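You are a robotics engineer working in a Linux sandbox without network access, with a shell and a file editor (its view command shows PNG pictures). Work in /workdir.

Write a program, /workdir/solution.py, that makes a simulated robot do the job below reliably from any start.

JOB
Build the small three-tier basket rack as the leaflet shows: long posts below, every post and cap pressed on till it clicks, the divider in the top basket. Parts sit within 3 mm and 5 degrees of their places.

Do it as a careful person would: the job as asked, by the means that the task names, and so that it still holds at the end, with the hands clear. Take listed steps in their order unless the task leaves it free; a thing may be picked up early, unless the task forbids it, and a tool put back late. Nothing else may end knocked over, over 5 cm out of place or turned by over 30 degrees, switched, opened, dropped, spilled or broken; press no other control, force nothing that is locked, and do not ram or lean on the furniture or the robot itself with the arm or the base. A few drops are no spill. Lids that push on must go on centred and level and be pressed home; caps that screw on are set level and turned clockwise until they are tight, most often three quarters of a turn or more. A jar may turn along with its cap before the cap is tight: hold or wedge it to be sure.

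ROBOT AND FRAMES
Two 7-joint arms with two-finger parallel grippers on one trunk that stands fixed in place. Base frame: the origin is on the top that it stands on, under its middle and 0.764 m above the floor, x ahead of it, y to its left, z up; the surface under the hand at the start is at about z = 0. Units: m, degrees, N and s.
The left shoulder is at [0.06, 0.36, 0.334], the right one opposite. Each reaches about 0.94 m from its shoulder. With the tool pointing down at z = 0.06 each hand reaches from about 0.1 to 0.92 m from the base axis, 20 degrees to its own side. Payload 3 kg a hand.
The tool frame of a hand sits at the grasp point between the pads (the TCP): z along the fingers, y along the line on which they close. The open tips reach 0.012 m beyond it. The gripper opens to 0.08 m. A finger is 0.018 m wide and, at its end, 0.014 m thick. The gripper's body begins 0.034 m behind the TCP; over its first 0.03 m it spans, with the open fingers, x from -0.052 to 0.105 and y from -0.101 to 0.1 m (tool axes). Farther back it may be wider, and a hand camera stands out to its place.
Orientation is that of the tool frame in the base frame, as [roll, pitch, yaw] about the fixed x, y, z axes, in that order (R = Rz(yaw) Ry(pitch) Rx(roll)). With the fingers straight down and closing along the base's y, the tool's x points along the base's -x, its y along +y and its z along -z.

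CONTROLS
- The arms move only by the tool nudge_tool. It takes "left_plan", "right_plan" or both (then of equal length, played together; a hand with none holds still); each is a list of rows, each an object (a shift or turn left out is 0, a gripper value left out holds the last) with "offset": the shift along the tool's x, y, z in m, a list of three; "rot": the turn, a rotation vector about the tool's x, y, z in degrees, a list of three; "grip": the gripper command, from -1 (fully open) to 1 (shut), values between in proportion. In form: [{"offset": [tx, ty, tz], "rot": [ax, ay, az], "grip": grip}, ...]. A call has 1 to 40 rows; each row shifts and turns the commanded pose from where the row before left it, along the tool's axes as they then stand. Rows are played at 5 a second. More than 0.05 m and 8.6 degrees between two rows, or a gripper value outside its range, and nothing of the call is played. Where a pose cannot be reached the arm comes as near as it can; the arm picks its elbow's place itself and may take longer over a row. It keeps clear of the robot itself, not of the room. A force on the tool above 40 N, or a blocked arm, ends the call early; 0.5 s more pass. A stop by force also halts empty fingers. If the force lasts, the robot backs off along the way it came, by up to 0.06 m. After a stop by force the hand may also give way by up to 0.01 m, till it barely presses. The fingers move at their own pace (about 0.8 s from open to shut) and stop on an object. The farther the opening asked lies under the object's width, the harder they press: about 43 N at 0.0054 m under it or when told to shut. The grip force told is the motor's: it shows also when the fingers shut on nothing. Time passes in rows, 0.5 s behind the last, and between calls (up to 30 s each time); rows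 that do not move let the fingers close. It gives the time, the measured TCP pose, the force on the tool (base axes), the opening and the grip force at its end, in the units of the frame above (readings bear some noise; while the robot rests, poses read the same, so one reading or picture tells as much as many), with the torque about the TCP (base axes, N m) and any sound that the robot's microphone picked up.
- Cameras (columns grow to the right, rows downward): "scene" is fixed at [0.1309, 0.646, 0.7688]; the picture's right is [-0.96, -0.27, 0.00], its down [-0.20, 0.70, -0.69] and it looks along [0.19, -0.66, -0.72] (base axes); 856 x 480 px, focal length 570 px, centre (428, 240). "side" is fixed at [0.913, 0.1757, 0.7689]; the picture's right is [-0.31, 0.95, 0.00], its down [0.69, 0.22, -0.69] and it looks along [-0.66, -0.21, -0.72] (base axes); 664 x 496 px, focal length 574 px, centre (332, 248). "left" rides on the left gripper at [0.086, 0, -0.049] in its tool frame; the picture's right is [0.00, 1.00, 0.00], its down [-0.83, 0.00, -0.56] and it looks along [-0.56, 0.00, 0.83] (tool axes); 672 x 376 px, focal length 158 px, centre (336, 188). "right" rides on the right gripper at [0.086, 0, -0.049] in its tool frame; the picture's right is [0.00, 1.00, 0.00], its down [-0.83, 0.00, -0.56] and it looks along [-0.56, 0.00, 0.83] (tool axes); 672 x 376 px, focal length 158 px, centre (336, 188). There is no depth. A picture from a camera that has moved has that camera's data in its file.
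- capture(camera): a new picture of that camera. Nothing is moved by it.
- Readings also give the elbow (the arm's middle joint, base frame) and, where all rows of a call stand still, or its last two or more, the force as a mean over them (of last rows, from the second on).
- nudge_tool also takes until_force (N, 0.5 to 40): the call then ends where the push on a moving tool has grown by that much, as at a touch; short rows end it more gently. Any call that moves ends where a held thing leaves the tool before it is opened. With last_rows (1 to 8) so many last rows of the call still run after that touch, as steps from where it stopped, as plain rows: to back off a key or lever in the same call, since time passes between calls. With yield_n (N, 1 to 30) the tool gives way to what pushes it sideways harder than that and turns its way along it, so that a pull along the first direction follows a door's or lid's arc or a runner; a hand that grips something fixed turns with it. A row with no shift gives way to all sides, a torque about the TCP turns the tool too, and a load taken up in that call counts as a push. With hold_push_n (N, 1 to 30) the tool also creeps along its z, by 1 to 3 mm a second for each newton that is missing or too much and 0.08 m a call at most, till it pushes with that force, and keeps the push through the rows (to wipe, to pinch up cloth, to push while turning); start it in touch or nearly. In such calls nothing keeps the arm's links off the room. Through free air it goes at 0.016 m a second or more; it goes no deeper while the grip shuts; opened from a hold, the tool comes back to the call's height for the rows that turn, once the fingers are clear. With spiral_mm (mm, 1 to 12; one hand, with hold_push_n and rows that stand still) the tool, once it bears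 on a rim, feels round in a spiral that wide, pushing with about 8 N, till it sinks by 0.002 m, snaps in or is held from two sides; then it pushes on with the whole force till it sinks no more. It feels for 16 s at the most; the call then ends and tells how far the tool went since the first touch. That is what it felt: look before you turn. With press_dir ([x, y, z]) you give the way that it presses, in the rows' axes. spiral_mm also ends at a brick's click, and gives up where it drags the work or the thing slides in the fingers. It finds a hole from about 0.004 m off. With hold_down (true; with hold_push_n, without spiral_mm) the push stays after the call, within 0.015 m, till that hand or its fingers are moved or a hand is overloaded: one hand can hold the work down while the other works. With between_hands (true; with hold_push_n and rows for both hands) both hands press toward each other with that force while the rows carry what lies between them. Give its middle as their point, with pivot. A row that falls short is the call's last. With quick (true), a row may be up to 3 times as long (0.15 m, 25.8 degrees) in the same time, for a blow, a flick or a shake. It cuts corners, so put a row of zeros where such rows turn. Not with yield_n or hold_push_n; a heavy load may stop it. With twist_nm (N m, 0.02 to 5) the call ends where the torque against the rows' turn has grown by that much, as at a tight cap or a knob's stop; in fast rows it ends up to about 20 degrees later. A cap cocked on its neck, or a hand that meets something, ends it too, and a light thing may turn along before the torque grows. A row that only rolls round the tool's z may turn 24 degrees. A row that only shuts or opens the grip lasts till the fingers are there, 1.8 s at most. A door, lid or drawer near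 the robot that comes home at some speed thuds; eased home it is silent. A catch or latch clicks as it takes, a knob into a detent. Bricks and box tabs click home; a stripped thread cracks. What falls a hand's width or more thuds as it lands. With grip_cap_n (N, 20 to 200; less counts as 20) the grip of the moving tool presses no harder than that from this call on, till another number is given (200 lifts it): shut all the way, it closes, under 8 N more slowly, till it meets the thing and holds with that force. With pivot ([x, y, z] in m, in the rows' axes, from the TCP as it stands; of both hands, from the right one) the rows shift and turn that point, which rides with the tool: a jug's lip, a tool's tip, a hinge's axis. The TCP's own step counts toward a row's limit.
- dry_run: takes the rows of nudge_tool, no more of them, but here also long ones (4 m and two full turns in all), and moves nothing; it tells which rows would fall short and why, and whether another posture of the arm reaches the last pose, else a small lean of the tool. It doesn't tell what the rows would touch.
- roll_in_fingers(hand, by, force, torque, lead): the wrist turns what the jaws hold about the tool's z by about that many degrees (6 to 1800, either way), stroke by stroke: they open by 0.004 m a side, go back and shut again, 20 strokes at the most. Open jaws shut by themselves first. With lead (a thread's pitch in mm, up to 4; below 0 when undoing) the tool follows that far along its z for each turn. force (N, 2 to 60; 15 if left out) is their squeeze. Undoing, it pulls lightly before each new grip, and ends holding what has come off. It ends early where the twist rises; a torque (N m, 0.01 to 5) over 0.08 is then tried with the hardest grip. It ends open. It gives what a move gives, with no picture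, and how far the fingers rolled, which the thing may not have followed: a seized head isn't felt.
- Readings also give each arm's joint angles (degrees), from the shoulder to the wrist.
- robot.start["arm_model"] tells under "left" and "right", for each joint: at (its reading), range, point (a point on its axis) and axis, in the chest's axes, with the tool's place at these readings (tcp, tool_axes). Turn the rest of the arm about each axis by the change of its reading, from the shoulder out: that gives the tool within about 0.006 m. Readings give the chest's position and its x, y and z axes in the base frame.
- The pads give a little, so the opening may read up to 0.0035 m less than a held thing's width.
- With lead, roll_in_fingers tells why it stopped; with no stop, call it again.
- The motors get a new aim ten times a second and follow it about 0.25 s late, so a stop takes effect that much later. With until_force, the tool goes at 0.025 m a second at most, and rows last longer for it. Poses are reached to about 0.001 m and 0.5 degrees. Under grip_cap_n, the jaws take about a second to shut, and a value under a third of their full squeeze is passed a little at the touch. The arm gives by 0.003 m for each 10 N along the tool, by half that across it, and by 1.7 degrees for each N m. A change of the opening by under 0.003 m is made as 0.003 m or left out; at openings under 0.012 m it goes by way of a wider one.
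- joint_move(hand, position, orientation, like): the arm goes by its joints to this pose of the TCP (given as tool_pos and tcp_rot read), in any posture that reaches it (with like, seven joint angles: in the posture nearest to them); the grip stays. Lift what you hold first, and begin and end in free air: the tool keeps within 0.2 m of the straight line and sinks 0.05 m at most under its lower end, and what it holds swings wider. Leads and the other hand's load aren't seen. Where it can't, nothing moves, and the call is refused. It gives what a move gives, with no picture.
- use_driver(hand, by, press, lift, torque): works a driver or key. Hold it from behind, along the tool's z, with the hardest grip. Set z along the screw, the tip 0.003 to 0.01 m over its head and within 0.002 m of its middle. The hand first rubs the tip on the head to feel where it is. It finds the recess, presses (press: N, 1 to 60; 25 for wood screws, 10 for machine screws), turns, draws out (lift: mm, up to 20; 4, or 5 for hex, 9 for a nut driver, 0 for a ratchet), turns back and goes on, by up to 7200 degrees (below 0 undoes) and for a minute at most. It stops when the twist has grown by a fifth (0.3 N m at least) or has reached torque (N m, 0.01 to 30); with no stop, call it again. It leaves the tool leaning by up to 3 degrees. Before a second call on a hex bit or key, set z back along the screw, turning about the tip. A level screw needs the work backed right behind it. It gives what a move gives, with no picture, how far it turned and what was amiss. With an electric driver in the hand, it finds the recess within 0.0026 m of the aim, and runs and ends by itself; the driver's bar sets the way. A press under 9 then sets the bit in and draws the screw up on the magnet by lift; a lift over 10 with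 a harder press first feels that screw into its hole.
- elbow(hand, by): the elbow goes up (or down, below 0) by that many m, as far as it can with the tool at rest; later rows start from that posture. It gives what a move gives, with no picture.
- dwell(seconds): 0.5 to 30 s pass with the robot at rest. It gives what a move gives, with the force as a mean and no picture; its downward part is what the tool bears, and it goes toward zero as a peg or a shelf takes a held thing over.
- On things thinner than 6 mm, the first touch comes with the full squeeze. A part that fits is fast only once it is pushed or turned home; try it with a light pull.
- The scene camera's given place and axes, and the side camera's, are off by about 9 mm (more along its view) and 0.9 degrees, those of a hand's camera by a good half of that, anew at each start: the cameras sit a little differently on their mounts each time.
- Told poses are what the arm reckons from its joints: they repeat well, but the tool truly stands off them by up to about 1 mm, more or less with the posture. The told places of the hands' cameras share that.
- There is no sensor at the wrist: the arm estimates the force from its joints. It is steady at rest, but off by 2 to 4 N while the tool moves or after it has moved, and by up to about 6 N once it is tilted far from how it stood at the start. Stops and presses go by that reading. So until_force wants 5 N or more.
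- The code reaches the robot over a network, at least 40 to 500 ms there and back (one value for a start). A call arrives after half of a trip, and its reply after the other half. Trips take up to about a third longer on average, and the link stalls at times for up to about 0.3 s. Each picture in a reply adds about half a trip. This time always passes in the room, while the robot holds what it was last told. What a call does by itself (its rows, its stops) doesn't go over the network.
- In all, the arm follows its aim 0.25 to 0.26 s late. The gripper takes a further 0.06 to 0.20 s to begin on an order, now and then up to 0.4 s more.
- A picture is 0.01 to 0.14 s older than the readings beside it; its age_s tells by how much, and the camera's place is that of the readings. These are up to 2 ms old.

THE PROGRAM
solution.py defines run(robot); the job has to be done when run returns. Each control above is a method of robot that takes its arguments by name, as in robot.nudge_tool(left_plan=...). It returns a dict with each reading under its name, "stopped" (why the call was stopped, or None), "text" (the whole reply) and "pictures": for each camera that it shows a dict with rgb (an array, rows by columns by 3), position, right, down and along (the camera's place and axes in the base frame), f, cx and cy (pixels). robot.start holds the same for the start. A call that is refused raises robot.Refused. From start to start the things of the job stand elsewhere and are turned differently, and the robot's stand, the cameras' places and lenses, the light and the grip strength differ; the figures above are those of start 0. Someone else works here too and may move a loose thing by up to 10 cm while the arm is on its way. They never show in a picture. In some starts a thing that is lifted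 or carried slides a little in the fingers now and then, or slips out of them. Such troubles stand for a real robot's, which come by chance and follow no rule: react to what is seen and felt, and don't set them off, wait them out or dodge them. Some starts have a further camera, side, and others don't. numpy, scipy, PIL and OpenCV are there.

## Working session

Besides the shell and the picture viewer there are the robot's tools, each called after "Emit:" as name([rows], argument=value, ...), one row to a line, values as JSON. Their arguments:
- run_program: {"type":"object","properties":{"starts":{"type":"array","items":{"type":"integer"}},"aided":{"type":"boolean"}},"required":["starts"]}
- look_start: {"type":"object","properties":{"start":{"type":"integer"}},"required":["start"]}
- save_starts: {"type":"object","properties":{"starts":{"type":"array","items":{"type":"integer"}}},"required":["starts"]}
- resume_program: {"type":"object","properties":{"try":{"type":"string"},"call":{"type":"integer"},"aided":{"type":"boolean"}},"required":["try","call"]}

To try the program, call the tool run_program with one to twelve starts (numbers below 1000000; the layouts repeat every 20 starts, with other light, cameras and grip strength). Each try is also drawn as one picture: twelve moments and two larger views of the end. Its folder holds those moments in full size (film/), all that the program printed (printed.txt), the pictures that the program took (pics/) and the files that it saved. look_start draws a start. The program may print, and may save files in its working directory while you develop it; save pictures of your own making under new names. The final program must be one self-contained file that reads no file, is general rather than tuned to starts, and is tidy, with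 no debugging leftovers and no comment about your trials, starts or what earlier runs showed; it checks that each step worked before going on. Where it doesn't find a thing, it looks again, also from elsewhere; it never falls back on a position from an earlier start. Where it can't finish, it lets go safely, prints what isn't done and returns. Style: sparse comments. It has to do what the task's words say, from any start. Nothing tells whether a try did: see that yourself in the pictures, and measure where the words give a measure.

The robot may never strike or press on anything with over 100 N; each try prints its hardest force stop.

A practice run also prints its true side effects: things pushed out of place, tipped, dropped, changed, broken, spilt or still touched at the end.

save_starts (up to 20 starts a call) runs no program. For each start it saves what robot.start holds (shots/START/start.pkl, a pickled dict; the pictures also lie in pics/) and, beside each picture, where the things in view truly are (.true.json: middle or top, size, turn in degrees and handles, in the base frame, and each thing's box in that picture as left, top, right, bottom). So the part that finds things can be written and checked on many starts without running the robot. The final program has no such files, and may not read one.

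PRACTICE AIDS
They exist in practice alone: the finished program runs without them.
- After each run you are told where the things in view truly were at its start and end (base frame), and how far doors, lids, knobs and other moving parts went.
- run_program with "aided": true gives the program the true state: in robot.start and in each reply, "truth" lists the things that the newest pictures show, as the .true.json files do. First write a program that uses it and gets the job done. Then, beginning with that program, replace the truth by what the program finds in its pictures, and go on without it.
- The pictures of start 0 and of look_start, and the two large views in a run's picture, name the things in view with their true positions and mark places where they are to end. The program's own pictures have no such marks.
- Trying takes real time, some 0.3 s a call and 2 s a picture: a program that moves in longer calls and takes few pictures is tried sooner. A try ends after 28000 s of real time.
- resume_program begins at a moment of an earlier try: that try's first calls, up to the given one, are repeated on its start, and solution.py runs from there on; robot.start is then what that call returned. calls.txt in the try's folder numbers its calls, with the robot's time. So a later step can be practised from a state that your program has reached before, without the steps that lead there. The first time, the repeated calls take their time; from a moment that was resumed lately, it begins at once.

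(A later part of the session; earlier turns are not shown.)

```bash
cd /workdir && cat src/b_vision.py; cat src/c_find.py
```

```text
CAMERA = pose((0.086, 0, -0.049), turn('y', -34.2) @ turn('z', 90))
PALM_EDGE = (0.021, 0, -0.033)
SWELL = 0.5
HOLD_DOUBT = {'long post': (0.4, 0.5, 0.2, 0.3, 1, 0.01), 'short post': (0.4, 0.5, 0.2, 0.3, 1, 0.01),
              'cap': (0.2, 0.3, 1, 0.3, 1, 0.01), 'basket': (3, 1.5, 2, 3, 3, 1), 'divider': (1, 0.7, 1.5, 0.5, 3, 0.5),
              'sideways': (1, 0.3, 1.5, 0.3, 3, 0.01)}


class Camera:
    """What is learnt about a hand camera: its true seat on the mount, and the board's colour in it."""

    def __init__(self):
        self.seat = np.eye(4)
        self.wood = (0.6, 0.26)


class View:
    def __init__(self, picture, camera, opening):
        u, _, vt = np.linalg.svd(np.array([picture['right'], picture['down'], picture['along']]).T)
        self.told = pose(picture['position'], u @ vt)
        self.tool = self.told @ inverse(CAMERA)
        self.camera = camera
        self.f, self.centre = picture['f'], np.array([picture['cx'], picture['cy']]) - 0.5
        self.rgb = picture['rgb'].astype(np.float32)
        logs = np.log(cv2.GaussianBlur(self.rgb, (0, 0), 0.6) + 3)
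        self.warm, self.red = logs[..., 0] - logs[..., 2], logs[..., 0] - logs[..., 1]
        self.fingers = np.array([box(*b) for b in finger_boxes(opening)]).reshape(2, -1, 3)
        self.grade()

    @property
    def T(self):
        return self.told @ self.camera.seat

    def grade(self):
        """Rates each pixel as basket pink, as white plastic, as wood and as free of the hand."""
        warm, red = self.warm - self.camera.wood[0], self.red - self.camera.wood[1]
        self.pink = np.clip((red - warm / 2 - 0.22) / 0.3, 0, 1)
        self.solid_pink = cv2.morphologyEx(self.pink, cv2.MORPH_CLOSE, np.ones((5, 5)))
        self.white = np.clip((-warm - 0.12) / 0.26, 0, 1) * np.clip(1 - self.pink * 2, 0, 1)
        self.white *= np.clip((self.rgb.mean(2) - 25) / 20, 0, 1) * np.clip((warm + 1.0) / 0.15, 0, 1)
        self.wood = np.exp(-(warm / 0.22) ** 4 - ((red - warm / 2) / 0.1) ** 4)
        self.free = self.uncovered([apply(self.tool, finger) for finger in self.fingers])
        self.free[int(self.project(apply(self.tool, PALM_EDGE))[0][1]):] = 0

    def uncovered(self, hulls, margin=1):
        mask = np.ones(self.warm.shape, np.float32)
        for hull in hulls:
            pixels, local = self.project(hull)
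            pixels = pixels[local[:, 2] > 0.01]
            if len(pixels):
                cv2.fillConvexPoly(mask, cv2.convexHull(pixels.round().astype(np.int32)), 0)
        return cv2.erode(mask, np.ones((3, 3)), iterations=margin)

    def project(self, points):
        local = apply(inverse(self.T), points)
        depth = local[..., 2]
        pixels = local[..., :2] / np.maximum(depth, 1e-3)[..., None] * self.f + self.centre
        return np.where(depth[..., None] > 0.01, pixels, -999.0), local

    @staticmethod
    def read(image, pixels, method=cv2.INTER_LINEAR):
        pixels = np.clip(pixels, -999, 9999).astype(np.float32)
        return cv2.remap(image, pixels[..., 0], pixels[..., 1], method)


def outline(view, part, scene):
    """The part's edges that the view should show: points, tangent-plane normals, weights, crease flags."""
    eye = apply(inverse(part.T), view.T[:3, 3])
    rows = []
    for index, solid in enumerate(part.shape.solids):
        point, step, first, second = solid.edges.transpose(1, 0, 2)
        a, b = ((point - eye) * first).sum(1), ((point - eye) * second).sum(1)
        normal = unit(first * abs(b)[:, None] + second * abs(a)[:, None])
        rows.append(np.c_[point, step, normal, np.full(len(a), index)][a * b < 0])
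    point, step, facing = part.shape.creases.transpose(1, 0, 2)
    shows = (unit(eye - point) * facing).sum(1) > 0.25
    rows.append(np.c_[point, step, unit(np.cross(step, point - eye)), np.full(len(step), -1)][shows])
    rows = np.vstack(rows)
    owner, points, normals = rows[:, 9], apply(part.T, rows[:, :3]), rows[:, 6:9] @ part.T[:3, :3].T
    rays = points - view.T[:3, 3]
    reach = np.linalg.norm(rays, axis=1)
    weights = np.linalg.norm(np.cross(rows[:, 3:6] @ part.T[:3, :3].T, unit(rays)), axis=1) / reach * view.f
    keep = view.read(view.free, view.project(points)[0][None])[0] > 0.9
    beside, middle = rays + normals * (2.0 * reach / view.f)[:, None], part.middle
    for other in [part] + [p for p in scene if p is not part]:
        local = inverse(other.T)
        eye = apply(local, view.T[:3, 3])
        if other is not part and other.contains(middle):
            ways = beside @ local[:3, :3].T
            crossing = eye[:2] - ways[:, :2] * eye[2] / ways[:, 2:]
            keep &= (eye[2] + ways[:, 2] > 0) | (abs(crossing) < MOUTH[:2]).all(1)
            continue
        for index, solid in enumerate(other.shape.solids):
            test = keep & (owner != index) & ((owner >= 0) | (index > 1)) if other is part else keep
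            entry = solid.entry(eye, beside[test] @ local[:3, :3].T)
            blends = (other.shape.pink == part.shape.pink) & (owner[test] >= 0)
            keep[np.flatnonzero(test)[entry < np.where(blends, np.inf, 1.0)]] = False
    return points[keep], normals[keep], np.minimum(weights[keep], 3.0) / 3.0, owner[keep] < 0


class Edges:
    """A part's edges in one view, each with the place where the picture shows it."""

    def __init__(self, view, part, scene, reach):
        self.view, self.part, self.swell = view, part, 0.0
        points, normals, self.expected, crease = outline(view, part, scene)
        self.points, self.outer = apply(inverse(part.T), points), ~crease
        self.normal = unit((normals @ view.T[:3, :3])[:, :2])
        self.found, self.weight = view.project(points)[0], np.zeros(len(points))
        if not len(points):
            return
        steps = np.arange(-reach - 2, reach + 2.01, 0.5)
        line = self.found[:, None] + self.normal[:, None] * steps[:, None]
        tangent = (self.normal[:, ::-1] * (1, -1))[:, None]
        colour = sum(view.read(view.rgb, line + tangent * k, cv2.INTER_CUBIC) for k in (-0.8, 0, 0.8)) / 3
        match = view.read(view.pink if part.shape.pink else view.white, line)
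        inside, outside = match[:, :-8], match[:, 8:]
        # A change of brightness alone may be shading, so it counts for little at an outline.
        own = unit(colour[:, :-8])
        change = colour[:, 6:-2] - colour[:, 2:-6]
        change -= np.where(crease, 0.0, 0.75)[:, None, None] * own * (change * own).sum(2, keepdims=True)
        strength = np.linalg.norm(change, axis=2) * 100 / (colour[:, 4:-4].mean(2) + 30)
        gate = np.clip(inside * 2, 0, 1) * np.clip(0.35 + 1.5 * (inside - outside), 0, 1)
        gate[crease] = np.minimum(inside, outside)[crease]
        peak = (strength[:, 1:-1] >= strength[:, :-2]) & (strength[:, 1:-1] > strength[:, 2:])
        sure = (gate * strength ** 2 / (strength ** 2 + 8.0 ** 2))[:, 1:-1] * peak
        best = (sure * np.exp(-0.5 * (steps[5:-5] / reach) ** 2)).argmax(1)
        i = np.arange(len(best))
        a, b, c = (strength[i, best + k] for k in range(3))
        offset = steps[best + 5] + np.clip(0.25 * (a - c) / np.minimum(a - 2 * b + c, -1e-6), -0.25, 0.25)
        self.found = self.found + self.normal * offset[:, None]
        self.weight = self.expected * sure[i, best] * np.where(crease, 0.6, 1.0)

    def errors(self):
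        """Pixel errors, the edge points, and the errors' gradients by those points."""
        points = apply(self.part.T, self.points)
        pixels, local = self.view.project(points)
        depth = np.maximum(local[:, 2:], 0.01)
        gradient = np.c_[self.normal, -(self.normal * local[:, :2]).sum(1, keepdims=True) / depth] * self.view.f / depth
        return ((pixels - self.found) * self.normal).sum(1), points, gradient @ self.view.T[:3, :3].T


class Body:
    """Parts that move as one in a fit, with the doubt in their pose (mm and degrees, about the given frame)."""

    def __init__(self, parts, doubt, frame=None, shown=None):
        self.parts, self.shown = parts, parts if shown is None else shown
        self.start = self.T = pose(parts[0].middle) if frame is None else frame
        scale = np.r_[np.full(3, 1e-3), np.full(3, np.pi / 180)] * doubt
        self.stiffness = np.kron(np.eye(2), self.T[:3, :3]).T / scale[:, None]

    def move(self, step):
        moved = displaced(self.T, step)
        for part in self.parts:
            part.T = moved @ inverse(self.T) @ part.T
        self.T = moved


def fit(bodies, views, scene, reaches=(5, 3, 2, 2), cameras=()):
    """Moves the bodies (and reseats the cameras) till their edges lie on those in the views."""
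    size = 6 * (len(bodies) + len(cameras))
    seat_stiffness = np.diag(1 / np.array([0.006, 0.006, 0.012, 0.012, 0.012, 0.012]))
    for reach in reaches:
        edges = [(i, Edges(v, p, scene, reach)) for i, b in enumerate(bodies) for p in b.shown for v in views]
        for width in (0.6 * reach, 0.35 * reach, 0.2 * reach):
            H, g = np.zeros((size, size)), np.zeros(size)
            priors = [(b.stiffness, difference(b.T, b.start)) for b in bodies]
            priors += [(seat_stiffness, difference(c.seat, np.eye(4))) for c in cameras]
            for i, (stiffness, strain) in enumerate(priors):
                H[6 * i:6 * i + 6, 6 * i:6 * i + 6] = stiffness.T @ stiffness
                g[6 * i:6 * i + 6] = stiffness.T @ stiffness @ strain
            for i, e in edges:
                error, points, gradient = e.errors()
                J = np.zeros((len(error), size))
                J[:, 6 * i:6 * i + 6] = np.c_[gradient, np.cross(points - bodies[i].T[:3, 3], gradient)]
                if e.view.camera in cameras:
                    k, axes = 6 * (len(bodies) + cameras.index(e.view.camera)), e.view.told[:3, :3]
                    J[:, k:k + 6] = -np.c_[gradient @ axes, np.cross(points - e.view.T[:3, 3], gradient) @ axes]
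                weight = e.weight / (1 + ((error + e.swell * e.outer) / width) ** 2) / (0.22 * reach) ** 2
                # Blur swells an outline by an amount that depends on its background; that is fitted out.
                outer = weight * e.outer
                firmness, pull = outer.sum() + SWELL ** -2, J.T @ outer
                e.swell = -(outer @ error) / firmness
                H += J.T @ (J * weight[:, None]) - np.outer(pull, pull) / firmness
                g += J.T @ (error * weight) + pull * e.swell
            step = -np.linalg.solve(H, g)
            for i, body in enumerate(bodies):
                body.move(step[6 * i:6 * i + 6])
            for i, camera in enumerate(cameras, len(bodies)):
                camera.seat = displaced(camera.seat, step[6 * i:6 * i + 6])


def support(parts, views, scene):
    """How much of the parts' outline the views confirm, and how much they should show (in 3 px lengths)."""
    seen = expected = 0.0
    for e in (Edges(view, part, scene, 2) for part in parts for view in views):
        good = np.clip(2.2 * e.weight, 0, e.expected) * np.exp(-(e.errors()[0] / 1.1) ** 4)
        seen, expected = seen + good[e.outer].sum(), expected + e.expected[e.outer].sum()
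    return seen, expected


def share(parts, views, scene):
    seen, expected = support(parts, views, scene)
    return seen / (expected + 2.0)


def absent(parts, views, scene, least=0.35):
    """Whether the views should show the parts, and do not."""
    seen, expected = support(parts, views, scene)
    return seen < least * (expected - 7)


def slide(view, post):
    """How far along itself a held post is off: its shoulder, in the hand's shadow, ends in a step to light."""
    front = unit(apply(inverse(post.T), view.T[:3, 3]) * (1, 1, 0)) * RADIUS[post.kind]
    shifts = np.arange(-0.012, 0.006, 0.0001)
    heights = (LENGTH[post.kind] - SPIGOT - CHAMFER + shifts)[:, None] * UP
    lines = np.array([turn('z', yaw) @ front + heights for yaw in range(-15, 16, 5)])
    light = np.log(view.read(view.rgb.mean(2), view.project(apply(post.T, lines))[0], cv2.INTER_CUBIC).mean(0) + 20)
    step = -ndimage.gaussian_filter1d(light, 5, order=1)
    shift = shifts[step.argmax()]
    return shift if step.max() > 0.002 and not -0.0015 < shift < 0.003 else 0.0


def fit_held(view, part, scene):
    """Measures a part in the fingers, where it may have slid or swung."""
    start, best = inverse(view.tool) @ part.T, (-1.0, part.T)
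    sideways = not part.shape.pink and start[2, 2] > (-0.8 if part.kind in ROUND else -0.4)
    doubt, handicap, enough = (HOLD_DOUBT['sideways'], 0.04, 0.8) if sideways else (HOLD_DOUBT[part.kind], 0.25, 0.4)
    hangs = 'post' in part.kind and not sideways
    if hangs:
        start = start @ pose(UP * slide(view, part))
    for swing in (0,) if hangs or part.kind in ('cap', 'divider') else (0, -6, 6, -12, 12, -20, 20, -32, 32):
        part.T = view.tool @ pose(rotation=turn('y', swing)) @ start
        for _ in range(1 if hangs else 2):
            frame = view.tool if abs(start[1, 2]) > 0.9 else upright(view.tool, part.T[:3, 2])
            fit([Body([part], doubt, frame)], [view], scene, (8, 5, 3, 2))
        best = max(best, (share([part], [view], scene) - handicap * bool(swing), part.T), key=lambda b: b[0])
        if best[0] > enough and not swing:
            break
    part.T = best[1]

CELL = 0.002
GRID = np.stack(np.meshgrid(np.arange(0.08, 0.7, CELL), np.arange(-0.6, 0.6, CELL), [0.0], indexing='ij'), -1)[:, :, 0]
COARSE = GRID[::2, ::2]


def section(views, cells, layers, masks, doubt=0.1):
    """A map of the cells: the mean of the layers over the views that see each, the nearer counting more."""
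    total, weights = 0.0, doubt
    for view, layer, mask in zip(views, layers, masks):
        pixels, local = view.project(cells)
        weight = view.read(mask, pixels) * 0.1 / (0.04 + (local ** 2).sum(-1))
        total, weights = total + weight * view.read(layer, pixels), weights + weight
    return (total / weights).astype(np.float32)


def unhidden(views, parts):
    hulls = [hull for part in parts for hull in part.hulls]
    return [view.free * view.uncovered(hulls) for view in views]


def learn_wood(camera, views):
    """Takes the commonest warm colour in front of the robot for the board's."""
    samples = []
    for view in views:
        pixels = view.project(GRID[40:220:2, 100:-100:2] + UP * BOARD_Z)[0]
        warm, red, free = (view.read(image, pixels) for image in (view.warm, view.red, view.free))
        samples.append(np.c_[warm.ravel(), red.ravel()][((free > 0.9) & (red - warm / 2 < 0.12)).ravel()])
    samples = np.vstack(samples)
    camera.wood = np.median(samples[samples[:, 0] > np.percentile(samples[:, 0], 80) - 0.25], 0).tolist()
    for view in views:
        view.grade()


class Board:
    def __init__(self, views):
        wood = section(views, GRID + UP * BOARD_Z, [v.wood for v in views], [v.free * (1 - v.pink) for v in views])
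        wood = ndimage.binary_opening(wood > 0.5)
        labels, count = ndimage.label(ndimage.binary_dilation(wood, iterations=2))
        labels *= wood
        sizes = np.bincount(labels.ravel())[1:]
        if not count or sizes.max() * CELL ** 2 < 0.04:
            raise Trouble('the board is not in sight')
        cells = GRID[labels == sizes.argmax() + 1][:, :2].astype(np.float32)
        middle, size, angle = cv2.minAreaRect(cells)
        quarters = round(angle / 90)
        self.T = pose((*middle, BOARD_Z), turn('z', angle - 90 * quarters))
        self.half = np.roll(size, quarters) / 2
        steps = np.linspace(-1, 1, 15)
        self.top = apply(self.T, [(x * self.half[0], y * self.half[1], 0) for x in steps for y in steps])
        self.leaflet = self.behind(0.01, 25, 0)

    def margin(self, points):
        """How far the points lie inside its edges."""
        return (self.half - abs(apply(inverse(self.T), points)[..., :2])).min(-1)

    def behind(self, gap, slope, skew):
        """A plane that leans back from beyond the far edge; its x axis points away from the robot."""
        return self.T @ pose((self.half[0] + gap, 0, -BOARD_Z), turn('z', skew) @ turn('y', slope))

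    def find_leaflet(self, views, masks):
        """Its plane is the one on which the views agree about the printed pictures."""
        sheet = np.stack(np.meshgrid(0.0, np.arange(-0.2, 0.2, 0.003), np.arange(0.02, 0.24, 0.003)), -1)[:, 0]

        def discord(setting):
            pixels = [v.project(apply(self.behind(*setting), sheet))[0] for v in views]
            seen = np.array([View.read(mask, p) for mask, p in zip(masks, pixels)])
            pink = np.array([View.read(v.pink, p) for v, p in zip(views, pixels)]) * seen
            return 1 - (pink * (pink.sum(0) - pink)).sum() / ((pink ** 2 * (seen.sum(0) - seen)).sum() + 1e-6)

        rough = min(product(np.arange(0.0, 0.08, 0.008), range(15, 41, 5), [0]), key=discord)
        simplex = rough + np.vstack([np.zeros(3), np.diag([0.006, 3, 2])])
        best = optimize.minimize(discord, rough, method='Nelder-Mead',
                                 options={'initial_simplex': simplex, 'xatol': 0.1, 'fatol': 1e-3})
        if best.fun < 0.3:
            self.leaflet = self.behind(*best.x)

    def ground(self, points):
        """The height of the board or the table under the points."""
        return np.where(self.margin(points) > -0.002, BOARD_Z, 0.0)

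    def headroom(self, points):
        """Distances from the ground, and from the leaflet and whatever may stand behind and beside the board."""
        x, y, z = np.moveaxis(apply(inverse(self.T), points), -1, 0)
        clutter = np.maximum(np.minimum(self.half[0] - x, self.half[1] - abs(y)) + 0.045, z - 0.06)
        ends = (self.half[1] + 0.1 - abs(y)) * 0.87 + z * 0.5
        around = np.minimum.reduce([clutter, ends, -apply(inverse(self.leaflet), points)[..., 0]])
        return points[..., 2] - self.ground(points), np.maximum(around, z - 0.36)


def basket_spots(views, z):
    """Poses at which a pink rim seems to lie at height z, the likeliest first."""
    pink = section(views, COARSE + UP * z, [v.solid_pink for v in views], [v.free for v in views])
    offsets = np.stack(np.meshgrid(*[np.arange(-36, 37) * 2 * CELL] * 2, indexing='ij'), -1)
    yaws, scores = np.arange(0, 180, 3), []
    for yaw in yaws:
        outside = (abs(offsets @ turn('z', yaw)[:2, :2]) - RIM).max(-1)
        rim, around = (outside < 0) & (outside > -0.02), (outside > 0.002) & (outside < 0.018)
        scores.append(cv2.filter2D(pink ** 2, -1, rim / rim.sum() - around / around.sum()))
    best, which, spots = np.max(scores, 0), np.argmax(scores, 0), []
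    while best.max() > 0.3 and len(spots) < 6:
        cell = np.unravel_index(best.argmax(), best.shape)
        spots.append(pose(COARSE[cell] + UP * z, turn('z', yaws[which[cell]])))
        best[np.linalg.norm(COARSE - COARSE[cell], axis=-1) < 0.12] = 0
    return spots


def standing(kind, T):
    """A basket that stands level on the board, about at that pose."""
    return Part(kind, pose((*T[:2, 3], BOARD_Z + SHAPES[kind].height), turn('z', heading(T))))


def resting(*parts):
    """A body for parts that lie on a level top: free to slide, and to turn unless that changes nothing."""
    spin = 0.01 if parts[0].kind in ROUND and lean(parts[0].T) < 5 else 5
    return Body(parts, (5, 5, 0.5, 0.01, 0.01, spin))


def nearest(views, point, count):
    sees = [v for v in views if v.read(v.free, v.project(np.array([[point]]))[0])[0, 0] > 0.9]
    return sorted(sees, key=lambda v: np.linalg.norm(v.T[:3, 3] - point))[:count]


def white_spots(views, board, hidden_by):
    """Round and slim white patches just over the board: (place, heading, slim)."""
    masks = [mask * (1 - v.pink) * cv2.erode(1 - v.uncovered([board.top]), np.ones((7, 7)))
             for v, mask in zip(views, unhidden(views, hidden_by))]
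    white = section(views, GRID + UP * (BOARD_Z + 0.008), [v.white for v in views], masks)
    offsets = np.stack(np.meshgrid(*[np.arange(-24, 25) * CELL] * 2, indexing='ij'), -1)

    def contrast(core, around):
        return cv2.filter2D(white, -1, core / core.sum() - around / around.sum())

    radius, yaws = np.linalg.norm(offsets, axis=-1), np.arange(0, 180, 7.5)
    blobs = contrast(radius < 0.007, (radius > 0.012) & (radius < 0.02))[None]
    bars = [abs(offsets @ turn('z', yaw)[:2, :2]).transpose(2, 0, 1) for yaw in yaws]
    bars = np.array([contrast((u < 0.045) & (v < 0.004), (u < 0.045) & (v > 0.011) & (v < 0.018)) for u, v in bars])
    spots = []
    for scores, least, spacing in ((blobs, 0.18, 7), (bars, 0.25, 21)):
        best = scores.max(0)
        for i, j in zip(*np.nonzero((best == ndimage.maximum_filter(best, spacing)) & (best > least))):
            spots.append((GRID[i, j] + UP * BOARD_Z, yaws[scores[:, i, j].argmax()], scores is bars))
    return spots


def overlap(a, b):
    """Whether two parts would take up much of the same room."""
    gaps = cKDTree(apply(a.T, a.shape.skin)).query(apply(b.T, b.shape.skin))[0]
    return (gaps < 0.005).mean() > 0.3


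def adrift(part):
    """A body for a part that may lie in any way."""
    return Body([part], (5, 5, 5, 8, 8, 0.01 if part.kind in ROUND else 8), pose(part.middle, part.T[:3, :3]))


def merit(part, body, views, scene, reaches):
    """Fits the part, and tells by how much the views bear it out; below 0 if they do not."""
    close = nearest(views, part.middle, 8)
    fit([body(part)], close, scene, reaches)
    seen, expected = support([part], close, scene)
    return seen - 0.42 * (expected + 10)


def find_standing(views, board, scene, wanted):
    """Tries each wanted kind upright at each white spot, and keeps what the views bear out best."""
    found, wanted = [], [kind for kind in wanted if kind != 'basket']
    spots = white_spots(views, board, [p for p in scene if not p.shape.pink]) if wanted else []
    tried = [Part(kind, pose(spot, turn('z', yaw))) for spot, yaw, slim in spots
             for kind in sorted(set(wanted)) if slim == (kind == 'divider')]
    for rating, part in sorted(((merit(p, resting, views, scene, (4, 2)), p) for p in tried), key=lambda r: -r[0]):
        if rating > 0 and part.kind in wanted and not any(overlap(other, part) for other in found):
            found.append(part)
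            wanted.remove(part.kind)
    return found


def unexplained(views, board, scene, pink):
    """Rates the space over the board by how well the views bear out a further part of that colour in each cell."""
    if pink:
        layers, masks = [4 * v.solid_pink - 3 for v in views], unhidden(views, scene)
    else:
        backdrop = [board.top] + [hull for p in scene if p.shape.pink for hull in p.hulls]
        layers = [v.white - 3 * v.wood - 0.5 * v.pink for v in views]
        masks = [mask * cv2.erode(1 - v.uncovered(backdrop, 0), np.ones((5, 5)))
                 for v, mask in zip(views, unhidden(views, [p for p in scene if not p.shape.pink]))]
    layers = [cv2.dilate(layer, np.ones((3, 3))) for layer in layers]
    heights = np.arange(0, 0.33, 2 * CELL)
    space = np.stack([section(views, COARSE + UP * z, layers, masks, 2.0) for z in heights], -1)
    for basket in [p for p in scene if pink and p.shape.pink]:
        space[basket.covers(COARSE)[..., None] & (heights < basket.span[1] - 0.005)] -= 0.5
    return np.where(board.margin(COARSE)[..., None] > -0.08, space, -1)


def likely_poses(kind, space, most_lean):
    """Distinct poses at which the part would fill well rated cells, found by climbing from many random ones."""
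    rng, cells = np.random.default_rng(0), np.argwhere(space > 0.7 * max(space.max(), 0.3))
    if not len(cells):
        return []
    middle = Part(kind, np.eye(4)).middle
    probes = rng.permutation(SHAPES[kind].skin)[:80] - middle
    probes -= np.clip(probes, -0.002, 0.002)

    def rate(places, turns):
        points = places[:, None] + probes @ turns.transpose(0, 2, 1) - COARSE[0, 0]
        rating = ndimage.map_coordinates(space, points.transpose(2, 0, 1) / (2 * CELL), order=1, cval=-1).mean(1)
        return rating - (turns[:, 2, 2] < np.cos(np.radians(most_lean)))

    turns = Rotation.from_euler('zyz', rng.random((20000, 3)) * (360, most_lean, 360), degrees=True).as_matrix()
    places = COARSE[0, 0] + rng.choice(cells, len(turns)) * 2 * CELL - (turns @ rng.choice(probes, len(turns))[..., None])[..., 0]
    rating = rate(places, turns)
    for step in np.geomspace(1, 0.05, 150):
        best = np.argsort(-rating)[:400]
        places, turns, rating = places[best], turns[best], rating[best]
        moved = places + rng.normal(size=places.shape) * 0.008 * step
        turned = Rotation.from_rotvec(rng.normal(size=places.shape) * 0.15 * step).as_matrix() @ turns
        new = rate(moved, turned)
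        better = new > rating
        places[better], turns[better], rating[better] = moved[better], turned[better], new[better]
    poses = []
    for i in np.argsort(-rating):
        T = pose(places[i] - turns[i] @ middle, turns[i])
        if rating[i] > 0.03 and len(poses) < 6 and all(apart(kind, T, other) > 0.015 for other in poses):
            poses.append(T)
    return poses


def apart(kind, A, B):
    """How far a part's corners lie from each other in the two poses, its symmetries aside."""
    corners = np.outer([0, LENGTH[kind]], UP) if kind in ROUND else SHAPES[kind].vertices
    return min(np.linalg.norm(apply(A @ pose(rotation=turn('z', yaw)), corners) - apply(B, corners), axis=1).max()
               for yaw in (0, 180))


def find_fallen(views, board, scene, wanted):
    """Finds wanted parts in whatever way they lie."""
    found, wanted = [], list(wanted)
    for pink in (True, False):
        while kinds := sorted({kind for kind in wanted if (kind == 'basket') == pink}):
            known = scene + found
            space = unexplained(views, board, known, pink)
            tried = [Part(kind, T) for kind in kinds for most_lean in ((12, 30, 60, 100) if pink else [180])
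                     for T in likely_poses(kind, space, most_lean)]
            tried += [Part(p.kind, p.T @ pose(UP * (LENGTH[p.kind] - SPIGOT), turn('x', 180)))
                      for p in tried if 'post' in p.kind]
            rated = [(merit(p, adrift, views, known, (8, 8, 5, 3, 2) if pink else (5, 3, 2)), p) for p in tried]
            rated = [(rating, p) for rating, p in rated
                     if rating > 0 and p.span[0] > board.ground(p.middle) - 0.006 and not any(overlap(q, p) for q in known)]
            if not rated:
                break
            found.append(max(rated, key=lambda r: r[0])[1])
            wanted.remove(found[-1].kind)
    return found


def hole(cap, view):
    """How plainly the view shows the hole in a cap's foot; below 0 if it should and does not."""
    if unit(cap.T[:3, 3] - view.T[:3, 3]) @ cap.T[:3, 2] < 0.3:
        return 0.0
    pixels = view.project(apply(cap.T, [[(0, 0, 0)] + lathe([(0.0075, 0)], sides=8)]))[0]
    light = np.log(view.read(view.rgb, pixels)[0].mean(1) + 10)
    return np.clip(np.median(light[1:]) - light[0], 0, 0.6) - 0.2


def right_way_up(cap, views, scene):
    """A cap looks much the same standing, lying and resting on its dome, so all are tried."""
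    ways = [np.eye(3), turn('y', 180)] + [turn('z', yaw) @ turn('y', tilt) for tilt in (90, 135) for yaw in range(0, 360, 45)]
    tried = [Part('cap', pose(cap.middle - axes[:, 2] * LENGTH['cap'] / 2, axes)) for axes in ways]
    others = [p for p in scene if p is not cap]
    ratings = np.array([merit(p, adrift, views, others, (3, 2)) for p in tried])
    ratings += [12 * sum(hole(p, view) for view in views) for p in tried]
    ratings[0] *= 1.1
    cap.T = tried[ratings.argmax()].T


def bed(part, views, scene):
    """Sets a part onto the board, the table or a basket's floor, and squares it if it lies about so."""
    axis = part.T[:3, 2 if part.kind in ROUND else abs(part.T[2, :3]).argmax()]
    square = unit(axis * (1, 1, 0)) if part.kind in ROUND and lean(part.T) > 45 else UP * np.sign(axis[2])
    swing = Rotation.align_vectors([square], [axis])[0].as_matrix()
    level = Part(part.kind, pose(part.middle, swing) @ pose(-part.middle) @ part.T)
    floors = [BOARD_Z, 0.0] + [p.span[0] + FLOOR for p in scene if p is not part and p.covers(part.middle)]
    for T in (raised(way.T, z - way.span[0]) for way in (level, part) for z in floors):
        if apart(part.kind, T, part.T) < 0.0035:
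            part.T = T
            return fit([resting(part)], nearest(views, part.middle, 8), scene, (3, 2))
```

```bash
cd /workdir && cat c8.py c9.py c7.py b1.py b8.py; cat sh.sh; ls runs/ | tail -20; ls runs/028* | head -30
```

```text
from c7 import *
S=[]
for s in range(96,108):
    run=f'028_start{s}'; R=load(run); last=None
    for i,r in enumerate(R):
        if r['tag'] in('take','hand_over'): last=r['hold']
        if r['tag']=='sight' and any(p[0]=='basket' and p[2]=='held' for p in r['parts']):
            r,v,parts,held,g=case(run,r['n'],R); S.append((run,r['n'],v,parts,held,g,last)); last=r['hold']
pickle.dump(S,open('v/basket_set.pkl','wb')); print(len(S))
from c7 import *
S=pickle.load(open('v/basket_set.pkl','rb'))
def run_(reaches_list,start):
    out=[]; prev=None
    for run,n,v,parts,held,g,last in S:
        if prev is None or prev[0] is not None and not np.allclose(prev[0],g): prev=(g,g)
        held.T=v.tool@(prev[1] if start=='prev' else g)
        for reaches in reaches_list: fit([Body([held],HOLD_DOUBT['basket'],upright(v.tool,held.T[:3,2]))],[v],parts,reaches)
        h=inverse(v.tool)@held.T; d=difference(h,g); seen,exp=support([held],[v],parts); prev=(g,h)
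        out.append((run[9:],n,np.r_[d[:3]*1000,np.degrees(d[3:])],seen/(exp+2),exp))
    return out
for name,rl,st in (('now',[(8,5,3,2)]*2,'g'),('prev',[(8,5,3,2)]*2,'prev'),('g 5',[(5,3,2),(3,2)],'g'),('prev 5',[(5,3,2),(3,2)],'prev'),('prev 3',[(3,2,2)],'prev')):
    o=run_(rl,st); sh=np.array([x[3] for x in o]); D=np.array([x[2] for x in o])
    print(name,'share',np.percentile(sh,[5,10,25,50]).round(2),'rms',np.sqrt((D**2).mean(0)).round(1),'low',[(x[0],x[1],round(x[3],2)) for x in o if x[3]<0.5])
from b8 import *
def draw(v,parts,scene,scale=2):
    im=cv2.resize(v.rgb.astype(np.uint8),None,fx=scale,fy=scale,interpolation=cv2.INTER_CUBIC)
    for p,c in parts:
        for q in v.project(outline(v,p,scene)[0])[0]: cv2.circle(im,tuple(((q+0.5)*scale).astype(int).tolist()),1,c,-1)
    return im[...,::-1].copy()
if __name__=='__main__':
    run='028_start97'; R=load(run); ims=[]
    for n in (334,337):
        r,v,parts,held,g=case(run,n,R); G=Part('basket',v.tool@g)
        s1=share([held],[v],parts); T=held.T; held.T=G.T; s0=share([held],[v],parts)
        for _ in range(2): fit([Body([held],HOLD_DOUBT['basket'],upright(v.tool,held.T[:3,2]))],[v],parts,(8,5,3,2))
        print(n,s1,s0,share([held],[v],parts),support([held],[v],parts)); F=Part('basket',held.T); held.T=T
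        ims.append(draw(v,[(G,(0,255,0)),(held,(0,0,255))],[]))
    sheet(ims,1,'v/c1.png')
from a1 import *
def desc(m):
    if not m: return None
    T=m.part.T@m.grasp.T
    return (m.part.kind,m.arm.name,round(m.cost,1),'yaw',round(np.degrees(np.arctan2(-T[0,1],T[1,1]))),'skew',round(abs(m.grasp.T[2,1]),2),'open',m.grasp.opening,None if m.spot is None else (m.spot[:3,3]*1000).round().tolist(),(m.part.middle*1000).round().tolist())
if __name__=='__main__':
  for run,n in (('024_start63',125),('023_start60',None),('023_start63',None),('023_start71',200)):
    w=last_world(run,n); part=[p for p in w.loose if p.fallen and p.kind=='long post'][0]
    t=time.time(); m=w.rescuing_move(part); print(run,desc(m),round(time.time()-t,1))
from b1 import *
import glob, json
_P={}
def view_at(run,r):
    if run not in _P:
        fs=[f for f in glob.glob(f'runs/{run}/pics/*.json') if '/000_' not in f and 'true' not in f]
        _P[run]=[(f,json.load(open(f))) for f in fs]
    f,d=min(_P[run],key=lambda fd:np.linalg.norm(fd[1]['position']-r['told'][:3,3])+np.linalg.norm(fd[1]['along']-r['told'][:3,2]))
    c=Camera(); c.seat=r['seat'].copy(); c.wood=r['wood']; d=dict(d,rgb=np.array(Image.open(f[:-4]+'png').convert('RGB')))
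    v=View(d,c,r['opening']); v.n=r['n']; return v
def case(run,n,R):
    i=[k for k,r in enumerate(R) if r['tag']=='sight' and r['n']==n][0]; r=R[i]; v=view_at(run,r)
    parts=[Part(k,T) for k,T,where in r['parts']]; held=[p for p,x in zip(parts,r['parts']) if x[2]=='held'][0]
    g=[x for x in R[:i] if x['tag'] in ('take','hand_over')][-1]['hold']
    return r,v,parts,held,g
show () 
{ 
    awk -v a=$2 -v b=$3 '{ if (match($0,/^  #[0-9]+/)) n=substr($0,4,RLENGTH-3)+0; if (n>=a && n<=b) print }' runs/$1/log.txt | grep -v '#.* look ' | cut -c1-${4:-190}
}
026_start89
026_start90
026_start91
026_start92
026_start93
026_start94
026_start95
027_start88
028_start100
028_start101
028_start102
028_start103
028_start104
028_start105
028_start106
028_start107
028_start96
028_start97
028_start98
028_start99
runs/028_start100:
calls.txt
film
film.png
log.txt
pics
printed.txt
snaps.pkl
solution.py

runs/028_start101:
calls.txt
film
film.png
log.txt
pics
printed.txt
snaps.pkl
solution.py

runs/028_start102:
calls.txt
film
film.png
log.txt
pics
printed.txt
snaps.pkl
solution.py
```

```bash
cd /workdir && cat tail.py lim.py; cat src/a_model.py | sed -n 1,219p
```

```text
# ---- development logging (not part of the final program)
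import pickle, traceback, time as _time
np.set_printoptions(precision=2, suppress=True, linewidth=200)
_log = []; _views = []; _S = {'n': 0, 'job': None}
def log(*a):
    with open('log.txt', 'a') as f: print(*a, file=f)
def _mm(v): return np.round(np.asarray(v) * 1000, 1)
def _d(A, B):
    d = difference(A, B); return np.r_[d[:3] * 1000, np.degrees(d[3:])].round(1)
_call = Link.call
def call(self, control, **k):
    r = _call(self, control, **k); _S['n'] += 1
    if r['time'] > _S.get('limit', 2000): raise RuntimeError('development time limit')
    h = k.get('hand') or ('left' if 'left_plan' in k else 'right' if 'right_plan' in k or not (_S['job'] and getattr(_S['job'], 'arm', None)) else _S['job'].arm.name)
    odd = [l for l in r['text'].splitlines() if ':' not in l or not (l.startswith(('left_', 'right_', 'chest', 'time', 'truth', 'things')))]
    odd = [l for l in odd if 'joints allow' not in l]
    log(f"  #{_S['n']} t{r['time']:.0f} {h[0]}{len(k.get(h + '_plan', [])) or control} {_mm(r[h + '_tool_pos'])} F{np.round(r[h + '_ft_force'], 1)} w{r[h + '_gripper_width'] * 1000:.1f}",
        f"u{k['until_force']}" if 'until_force' in k else '', np.round(r[h + '_joint angles']).astype(int) if (len(k.get(h + '_plan', [])) > 8 or control != 'nudge_tool') and 'until_force' not in k else '', ' | '.join(odd)[:200])
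    return r
Link.call = call
_look = Arm.look
def look(self):
    b = self.bias.copy(); rob = self.link.robot; cap = rob.capture; got = []
    class P:
        def capture(s, **k): got.append(cap(**k)); return got[0]
    self.link.robot = P()
    try: v = _look(self)
    finally: self.link.robot = rob
    _S['n'] += 1; v.n = _S['n']; v.hand = self.name; v.truth = got[0].get('truth'); v.opening = self.opening; _S['view'] = v
    log(f"  #{_S['n']} look {self.name} bias{_mm(self.bias)}")
    return v
Arm.look = look
def _snap(tag):
    j = _S['job']; v = _S.get('view')
    if v is None or j.world.board is None: return
    rec = dict(tag=tag, n=v.n, hand=v.hand, opening=v.opening, seat=v.camera.seat.copy(), wood=v.camera.wood, truth=v.truth, told=v.told,
               parts=[(p.kind, p.T.copy(), 'rack' if p in j.world.rack else 'held' if p is j.held else 'loose') for p in j.world.parts],
               extra=[{k: x for k, x in vars(p).items() if k not in ('kind', 'T', 'shape', 'sightings')} for p in j.world.parts],
               arms=[dict({k: x for k, x in vars(a).items() if k not in ('link', 'camera')}, camera=dict(vars(a.camera))) for a in j.world.arms], arm=j.arm and j.arm.name,
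               board=dict(vars(j.world.board)), to_do=[(k, list(T)) for k, T in j.world.to_do], hold=j.hold, calls=_S['n'], holders=j.world.holders)
    with open('snaps.pkl', 'ab') as f: pickle.dump(rec, f)
def restore(robot, rec):
    j = Job.__new__(Job); j.link = Link(robot); arms = []; _S['job'] = j; _S['n'] = rec['calls']
    j.link.call('dwell', seconds=0.5)
    for d in rec['arms']:
        a = Arm.__new__(Arm); vars(a).update(d); a.link = j.link; a.camera = Camera(); vars(a.camera).update(d['camera']); arms.append(a)
        if a.aim is None: a.aim = a.T
    w = j.world = World(arms); w.board = Board.__new__(Board); vars(w.board).update(rec['board']); w.to_do = rec['to_do']; w.holders = rec['holders']
    j.held = j.helper = j.trying = j.spot = None; j.tours = 2; j.side_moves = Counter(); j.errand = False; j.grasped = j.hold = rec['hold']; j.arm = {a.name: a for a in arms}.get(rec['arm'])
    for (k, T, where), extra in zip(rec['parts'], rec['extra']):
        p = Part(k, T); vars(p).update(extra); (w.rack if where == 'rack' else w.loose).append(p)
        if where == 'held': j.held = p
    return j
def _wrap(name, after=None):
    f = getattr(Job, name)
    def g(self, *a, **k):
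        _S['job'] = self; t = _time.process_time()
        info = ''
        if a and isinstance(a[0], Move) and a[0].grasp:
            m = a[0]; T = m.part.T @ m.grasp.T
            info = f'{m.part.kind} {_mm(m.part.middle)} {m.arm.name} cost {m.cost:.1f} yaw {np.degrees(np.arctan2(-T[0, 1], T[1, 1])):.0f} pitch {np.degrees(np.arcsin(T[2, 0])):.0f} lean {lean(m.part.T):.0f} open {m.grasp.opening * 1000:.0f}' + (f' spot {_mm(m.spot[:3, 3])} lean {lean(m.spot):.0f}' if m.spot is not None else '')
        if name != 'sight': log(f'{name} {info}')
        hold = self.hold
        try: r = f(self, *a, **k)
        except Trouble as e:
            log(f'TROUBLE in {name}: {e}'); _snap(name + ' trouble'); raise
        if after: after(self, hold, r)
        _snap(name)
        return r
    setattr(Job, name, g)
_jlook = Job.look
def jlook(j):
    hold = j.hold; v = _jlook(j)
    if j.held: log(f'  sight hold change {_d(j.hold, hold)}'); _snap('sight')
    return v
Job.look = jlook
_track = Job.track_rack
def track(j, views, *a, **k):
    r = _track(j, views, *a, **k); T = j.world.rack[0].T
    log(f'  rack {_mm(T[:3, 3])} {heading(T):.1f} lean {lean(T):.1f} share {r:.2f} views {len(views)}'); return r
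Job.track_rack = track
def _mounted(j, *_):
    p = j.world.rack[-1]; log('  mounted', p.kind, 'clicked', p.clicked, f'rack {_mm(j.world.rack[0].T[:3, 3])} {heading(j.world.rack[0].T):.1f}')
_adopt = Job.adopt
def adopt(j, part):
    kind, slots = j.world.to_do[0]
    if kind == part.kind and slots and np.linalg.norm((part.middle - j.world.rack[0].middle)[:2]) < 0.115: log('  note adopt', kind, 'apart', min(round(1000 * apart(kind, j.world.rack[0].T @ T, part.T), 1) for T in slots), _d(part.T, j.world.rack[0].T @ slots[0])[:5])
    return _adopt(j, part)
Job.adopt = adopt
def _lies(j, *_):
    if any(p.sightings or lean(p.T) > 5 for p in j.world.loose): log('  note lies', [(p.kind, _mm(p.middle).round().astype(int).tolist(), round(lean(p.T))) for p in j.world.loose if p.sightings or lean(p.T) > 5])
def _listed(j, *_):
    log('  parts', [(p.kind, _mm(p.middle).round().astype(int).tolist(), round(lean(p.T))) for p in j.world.loose], 'missing', j.world.missing())
for _n, _a in (('first_survey', None), ('update', None), ('find', _listed), ('take', None), ('put_down', None), ('mount', _mounted), ('let_go', None), ('back_off', None), ('press_pair', None), ('shift', None), ('hand_over', None), ('roll', None), ('survey', _lies), ('recheck', None)):
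    if hasattr(Job, _n): _wrap(_n, _a)
_run = run
def run(robot):
    try: experiment(restore(robot, pickle.loads(STATE))) if 'STATE' in globals() else _run(robot)
    except Exception:
        log(traceback.format_exc()); print(traceback.format_exc()[-600:])
    print('cpu', round(_time.process_time()), 'calls', _S['n'])
_S['limit'] = 3200
"""Builds the three-tier basket rack: posts, baskets, caps and divider, guided by the hand cameras."""
from collections import Counter, namedtuple
from itertools import product

import cv2
import numpy as np
from scipy import ndimage, optimize
from scipy.spatial import ConvexHull, cKDTree
from scipy.spatial.transform import Rotation

# Sizes of the parts (m). A basket's origin is the middle of its rim's top, x along its length;
# the others have theirs in the middle of their foot.
BOARD_Z = 0.009
RIM = (0.100, 0.068)
MOUTH = (0.0914, 0.0595, 0.0324)
CORNERS = [(x, y) for x in (-0.087, 0.087) for y in (-0.055, 0.055)]
BASKET_HEIGHT, FOOTED_HEIGHT, BOSS, FLOOR = 0.046, 0.051, 0.012, 0.0025
WALL_SLOPE, DIVIDER_HEIGHT = 11.0, 0.040
PEG, SPIGOT, PEG_RADIUS, CHAMFER = 0.012, 0.024, 0.0048, 0.0015
LENGTH = {'long post': 0.102, 'short post': 0.082, 'cap': 0.022, 'divider': 0.052}
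RADIUS = {'long post': 0.008, 'short post': 0.008, 'cap': 0.0095}
ROUND = tuple(RADIUS)
KIT = {'footed basket': 1, 'basket': 2, 'long post': 4, 'short post': 4, 'cap': 4, 'divider': 1}
UP = np.array([0.0, 0.0, 1.0])


class Trouble(Exception):
    """A step did not work out; the job looks again and goes on from what it finds."""


def turn(axis, degrees):
    return Rotation.from_euler(axis, degrees, degrees=True).as_matrix()


def pose(position=(0, 0, 0), rotation=np.eye(3)):
    T = np.eye(4)
    T[:3, :3], T[:3, 3] = rotation, position
    return T


def inverse(T):
    return np.linalg.inv(T)


def apply(T, points):
    return np.asarray(points) @ T[:3, :3].T + T[:3, 3]


def shifted(T, by):
    return pose(T[:3, 3] + by, T[:3, :3])


def raised(T, by):
    return shifted(T, UP * by)


def difference(A, B):
    """Shift and rotation vector (rad) that take B to A."""
    return np.r_[A[:3, 3] - B[:3, 3], Rotation.from_matrix(A[:3, :3] @ B[:3, :3].T).as_rotvec()]


def displaced(T, step):
    return pose(T[:3, 3] + step[:3], Rotation.from_rotvec(step[3:]).as_matrix() @ T[:3, :3])


def lean(T):
    return np.degrees(np.arccos(np.clip(T[2, 2], -1, 1)))


def heading(T):
    return np.degrees(np.arctan2(T[1, 0], T[0, 0]))


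def unit(v):
    return v / (np.linalg.norm(v, axis=-1, keepdims=True) + 1e-12)


def pointing(yaw, pitch=0.0, roll=0.0):
    """Tool axes: fingers down, then leant about the closing line (pitch) and across it (roll)."""
    return turn('z', yaw) @ turn('y', pitch) @ turn('x', roll) @ np.diag([-1.0, 1.0, -1.0])


def upright(tool, up=UP):
    """A frame at the tool with z along up and y along the closing line."""
    x = unit(np.cross(tool[:3, 1], up))
    return pose(tool[:3, 3], np.array([x, np.cross(up, x), up]).T)


class Solid:
    """A convex piece: its faces, and points along its edges with the two faces that meet there."""

    def __init__(self, vertices, spacing=0.002):
        vertices = np.asarray(vertices, float)
        hull = ConvexHull(vertices)
        self.vertices = vertices[hull.vertices]
        self.faces = hull.equations[np.unique(hull.equations.round(5), axis=0, return_index=True)[1]]
        self.centre = (vertices.min(0) + vertices.max(0)) / 2
        self.radius = np.linalg.norm(vertices - self.centre, axis=1).max()
        rows = []
        for i, (corners, others) in enumerate(zip(hull.simplices, hull.neighbors)):
            for k, j in enumerate(others):
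                first, second = hull.equations[i, :3], hull.equations[j, :3]
                if j > i and first @ second < 0.9999:
                    a, b = vertices[np.delete(corners, k)]
                    rows += [np.r_[p, step, first, second] for p, step in along(a, b, spacing)]
        self.edges = np.array(rows).reshape(-1, 4, 3)

    def entry(self, eye, rays):
        """How far along each ray it is entered (in ray lengths); inf for a miss."""
        out = np.full(len(rays), np.inf)
        near = np.linalg.norm(np.cross(unit(rays), self.centre - eye), axis=1) < self.radius
        if near.any():
            rate = rays[near] @ self.faces[:, :3].T
            t = -(self.faces[:, :3] @ eye + self.faces[:, 3]) / np.where(abs(rate) < 1e-12, 1e-12, rate)
            enter, leave = np.where(rate < 0, t, 0).max(1), np.where(rate >= 0, t, np.inf).min(1)
            out[near] = np.where(enter < leave, enter, np.inf)
        return out


def along(a, b, spacing):
    n = int(np.ceil(np.linalg.norm(b - a) / spacing))
    return [(a + (b - a) * (i + 0.5) / n, (b - a) / n) for i in range(n)]


def lathe(profile, x=0.0, y=0.0, sides=32):
    angles = np.arange(sides) * 2 * np.pi / sides
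    return [(x + r * np.cos(a), y + r * np.sin(a), z) for r, z in profile for a in angles]


def octagon(a, b, cut, z):
    half = [(a, b - cut), (a - cut, b), (cut - a, b), (-a, b - cut)]
    return [(s * x, s * y, z) for s in (1, -1) for x, y in half]


def box(low, high):
    return [(x, y, z) for x in (low[0], high[0]) for y in (low[1], high[1]) for z in (low[2], high[2])]


def pin(z, top, x=0.0, y=0.0):
    return Solid(lathe([(PEG_RADIUS, z), (PEG_RADIUS, top - 0.0015), (PEG_RADIUS - 0.0012, top)], x, y))


class Shape:
    def __init__(self, kind):
        self.pink = 'basket' in kind
        self.creases = np.zeros((0, 3, 3))
        if self.pink:
            rim = [(0.0101, 0.0), (0.0126, -0.002), (0.0126, -0.0072)]
            self.solids = [Solid([p for c in CORNERS for p in lathe(rim, *c)], 0.003),
                           Solid(octagon(0.0945, 0.0622, 0.0338, -0.002)
                                 + octagon(0.0857, 0.0537, 0.027, -0.0454), 0.004)]
            if kind == 'footed basket':
                self.solids += [pin(0, PEG, *c) for c in CORNERS]
            mouth = np.array(octagon(*MOUTH, 0.0))
            self.creases = np.array([(*e, UP) for a, b in zip(mouth, np.roll(mouth, -1, 0))
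                                     for e in along(a, b, 0.003)[1:-1]])
            self.height = FOOTED_HEIGHT if kind == 'footed basket' else BASKET_HEIGHT
        elif kind == 'cap':
            dome = [(RADIUS[kind] * np.cos(a), 0.0140 + 0.008 * np.sin(a)) for a in np.radians([0, 20, 40, 60, 80])]
            self.solids = [Solid(lathe([(RADIUS[kind], 0)] + dome, sides=24))]
        elif kind == 'divider':
            plate, tab = [(0.049, 0), (0.056, DIVIDER_HEIGHT)], [(0.017, DIVIDER_HEIGHT), (0.013, LENGTH[kind])]
            self.solids = [Solid([(s * x, y, z) for x, z in outline for s in (-1, 1) for y in (-0.0015, 0.0015)])
                           for outline in (plate, tab)]
        else:
            radius, shoulder = RADIUS[kind], LENGTH[kind] - SPIGOT
            barrel = lathe([(radius - 0.0008, 0), (radius, 0.0008), (radius, shoulder)])
            self.solids = [Solid(barrel), pin(shoulder, LENGTH[kind])]
        self.vertices = np.vstack([s.vertices for s in self.solids])
        skin = np.vstack([s.edges[:, 0] for s in self.solids] + [self.creases[:, 0], self.vertices])
        self.skin = skin[np.unique((skin / 0.004).round(), axis=0, return_index=True)[1]]


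SHAPES = {kind: Shape(kind) for kind in KIT}


class Part:
    def __init__(self, kind, T):
        self.kind, self.shape, self.T = kind, SHAPES[kind], T
        self.clicked, self.presses, self.cleared_at, self.sightings = False, 0, None, []

    @property
    def middle(self):
        return apply(self.T, (self.shape.vertices.min(0) + self.shape.vertices.max(0)) / 2)

    @property
    def fallen(self):
        return not self.shape.pink and lean(self.T) > (25 if self.kind in ROUND else 60)

    @property
    def hulls(self):
        return [apply(self.T, solid.vertices) for solid in self.shape.solids]

    @property
    def span(self):
        z = apply(self.T, self.shape.vertices)[:, 2]
        return z.min(), z.max()

    def covers(self, points):
        """Whether the points lie over or under this basket."""
        return self.shape.pink & (abs(apply(inverse(self.T), points)[..., :2]) < RIM).all(-1)

    def contains(self, point):
        return self.shape.pink and self.shape.solids[1].entry(apply(inverse(self.T), point), UP[None])[0] == 0


HAND = [((-0.020, -0.101, -0.060), (0.020, 0.101, -0.034)), ((-0.033, -0.104, -0.130), (0.033, 0.104, -0.058)),
        ((-0.053, -0.018, -0.086), (-0.025, 0.018, -0.043)), ((0.064, -0.022, -0.105), (0.114, 0.022, -0.046)),
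        ((0.025, -0.008, -0.102), (0.070, 0.008, -0.068)), ((-0.045, -0.090, -0.160), (0.045, 0.045, -0.100))]
HAND_CORNERS = np.vstack([box(*b) for b in HAND])
TIPS = np.array(box((-0.0095, 0, -0.007), (0.0095, 0, 0.012)))


def finger_boxes(opening):
    h = opening / 2
    one = [((-0.0095, h, -0.007), (0.0095, h + 0.0145, 0.012)), ((-0.010, h + 0.009, -0.015), (0.010, h + 0.021, -0.007)),
           ((-0.013, h + 0.011, -0.036), (0.013, h + 0.027, -0.015))]
    return one + [((a[0], -b[1], a[2]), (b[0], -a[1], b[2])) for a, b in one]
```

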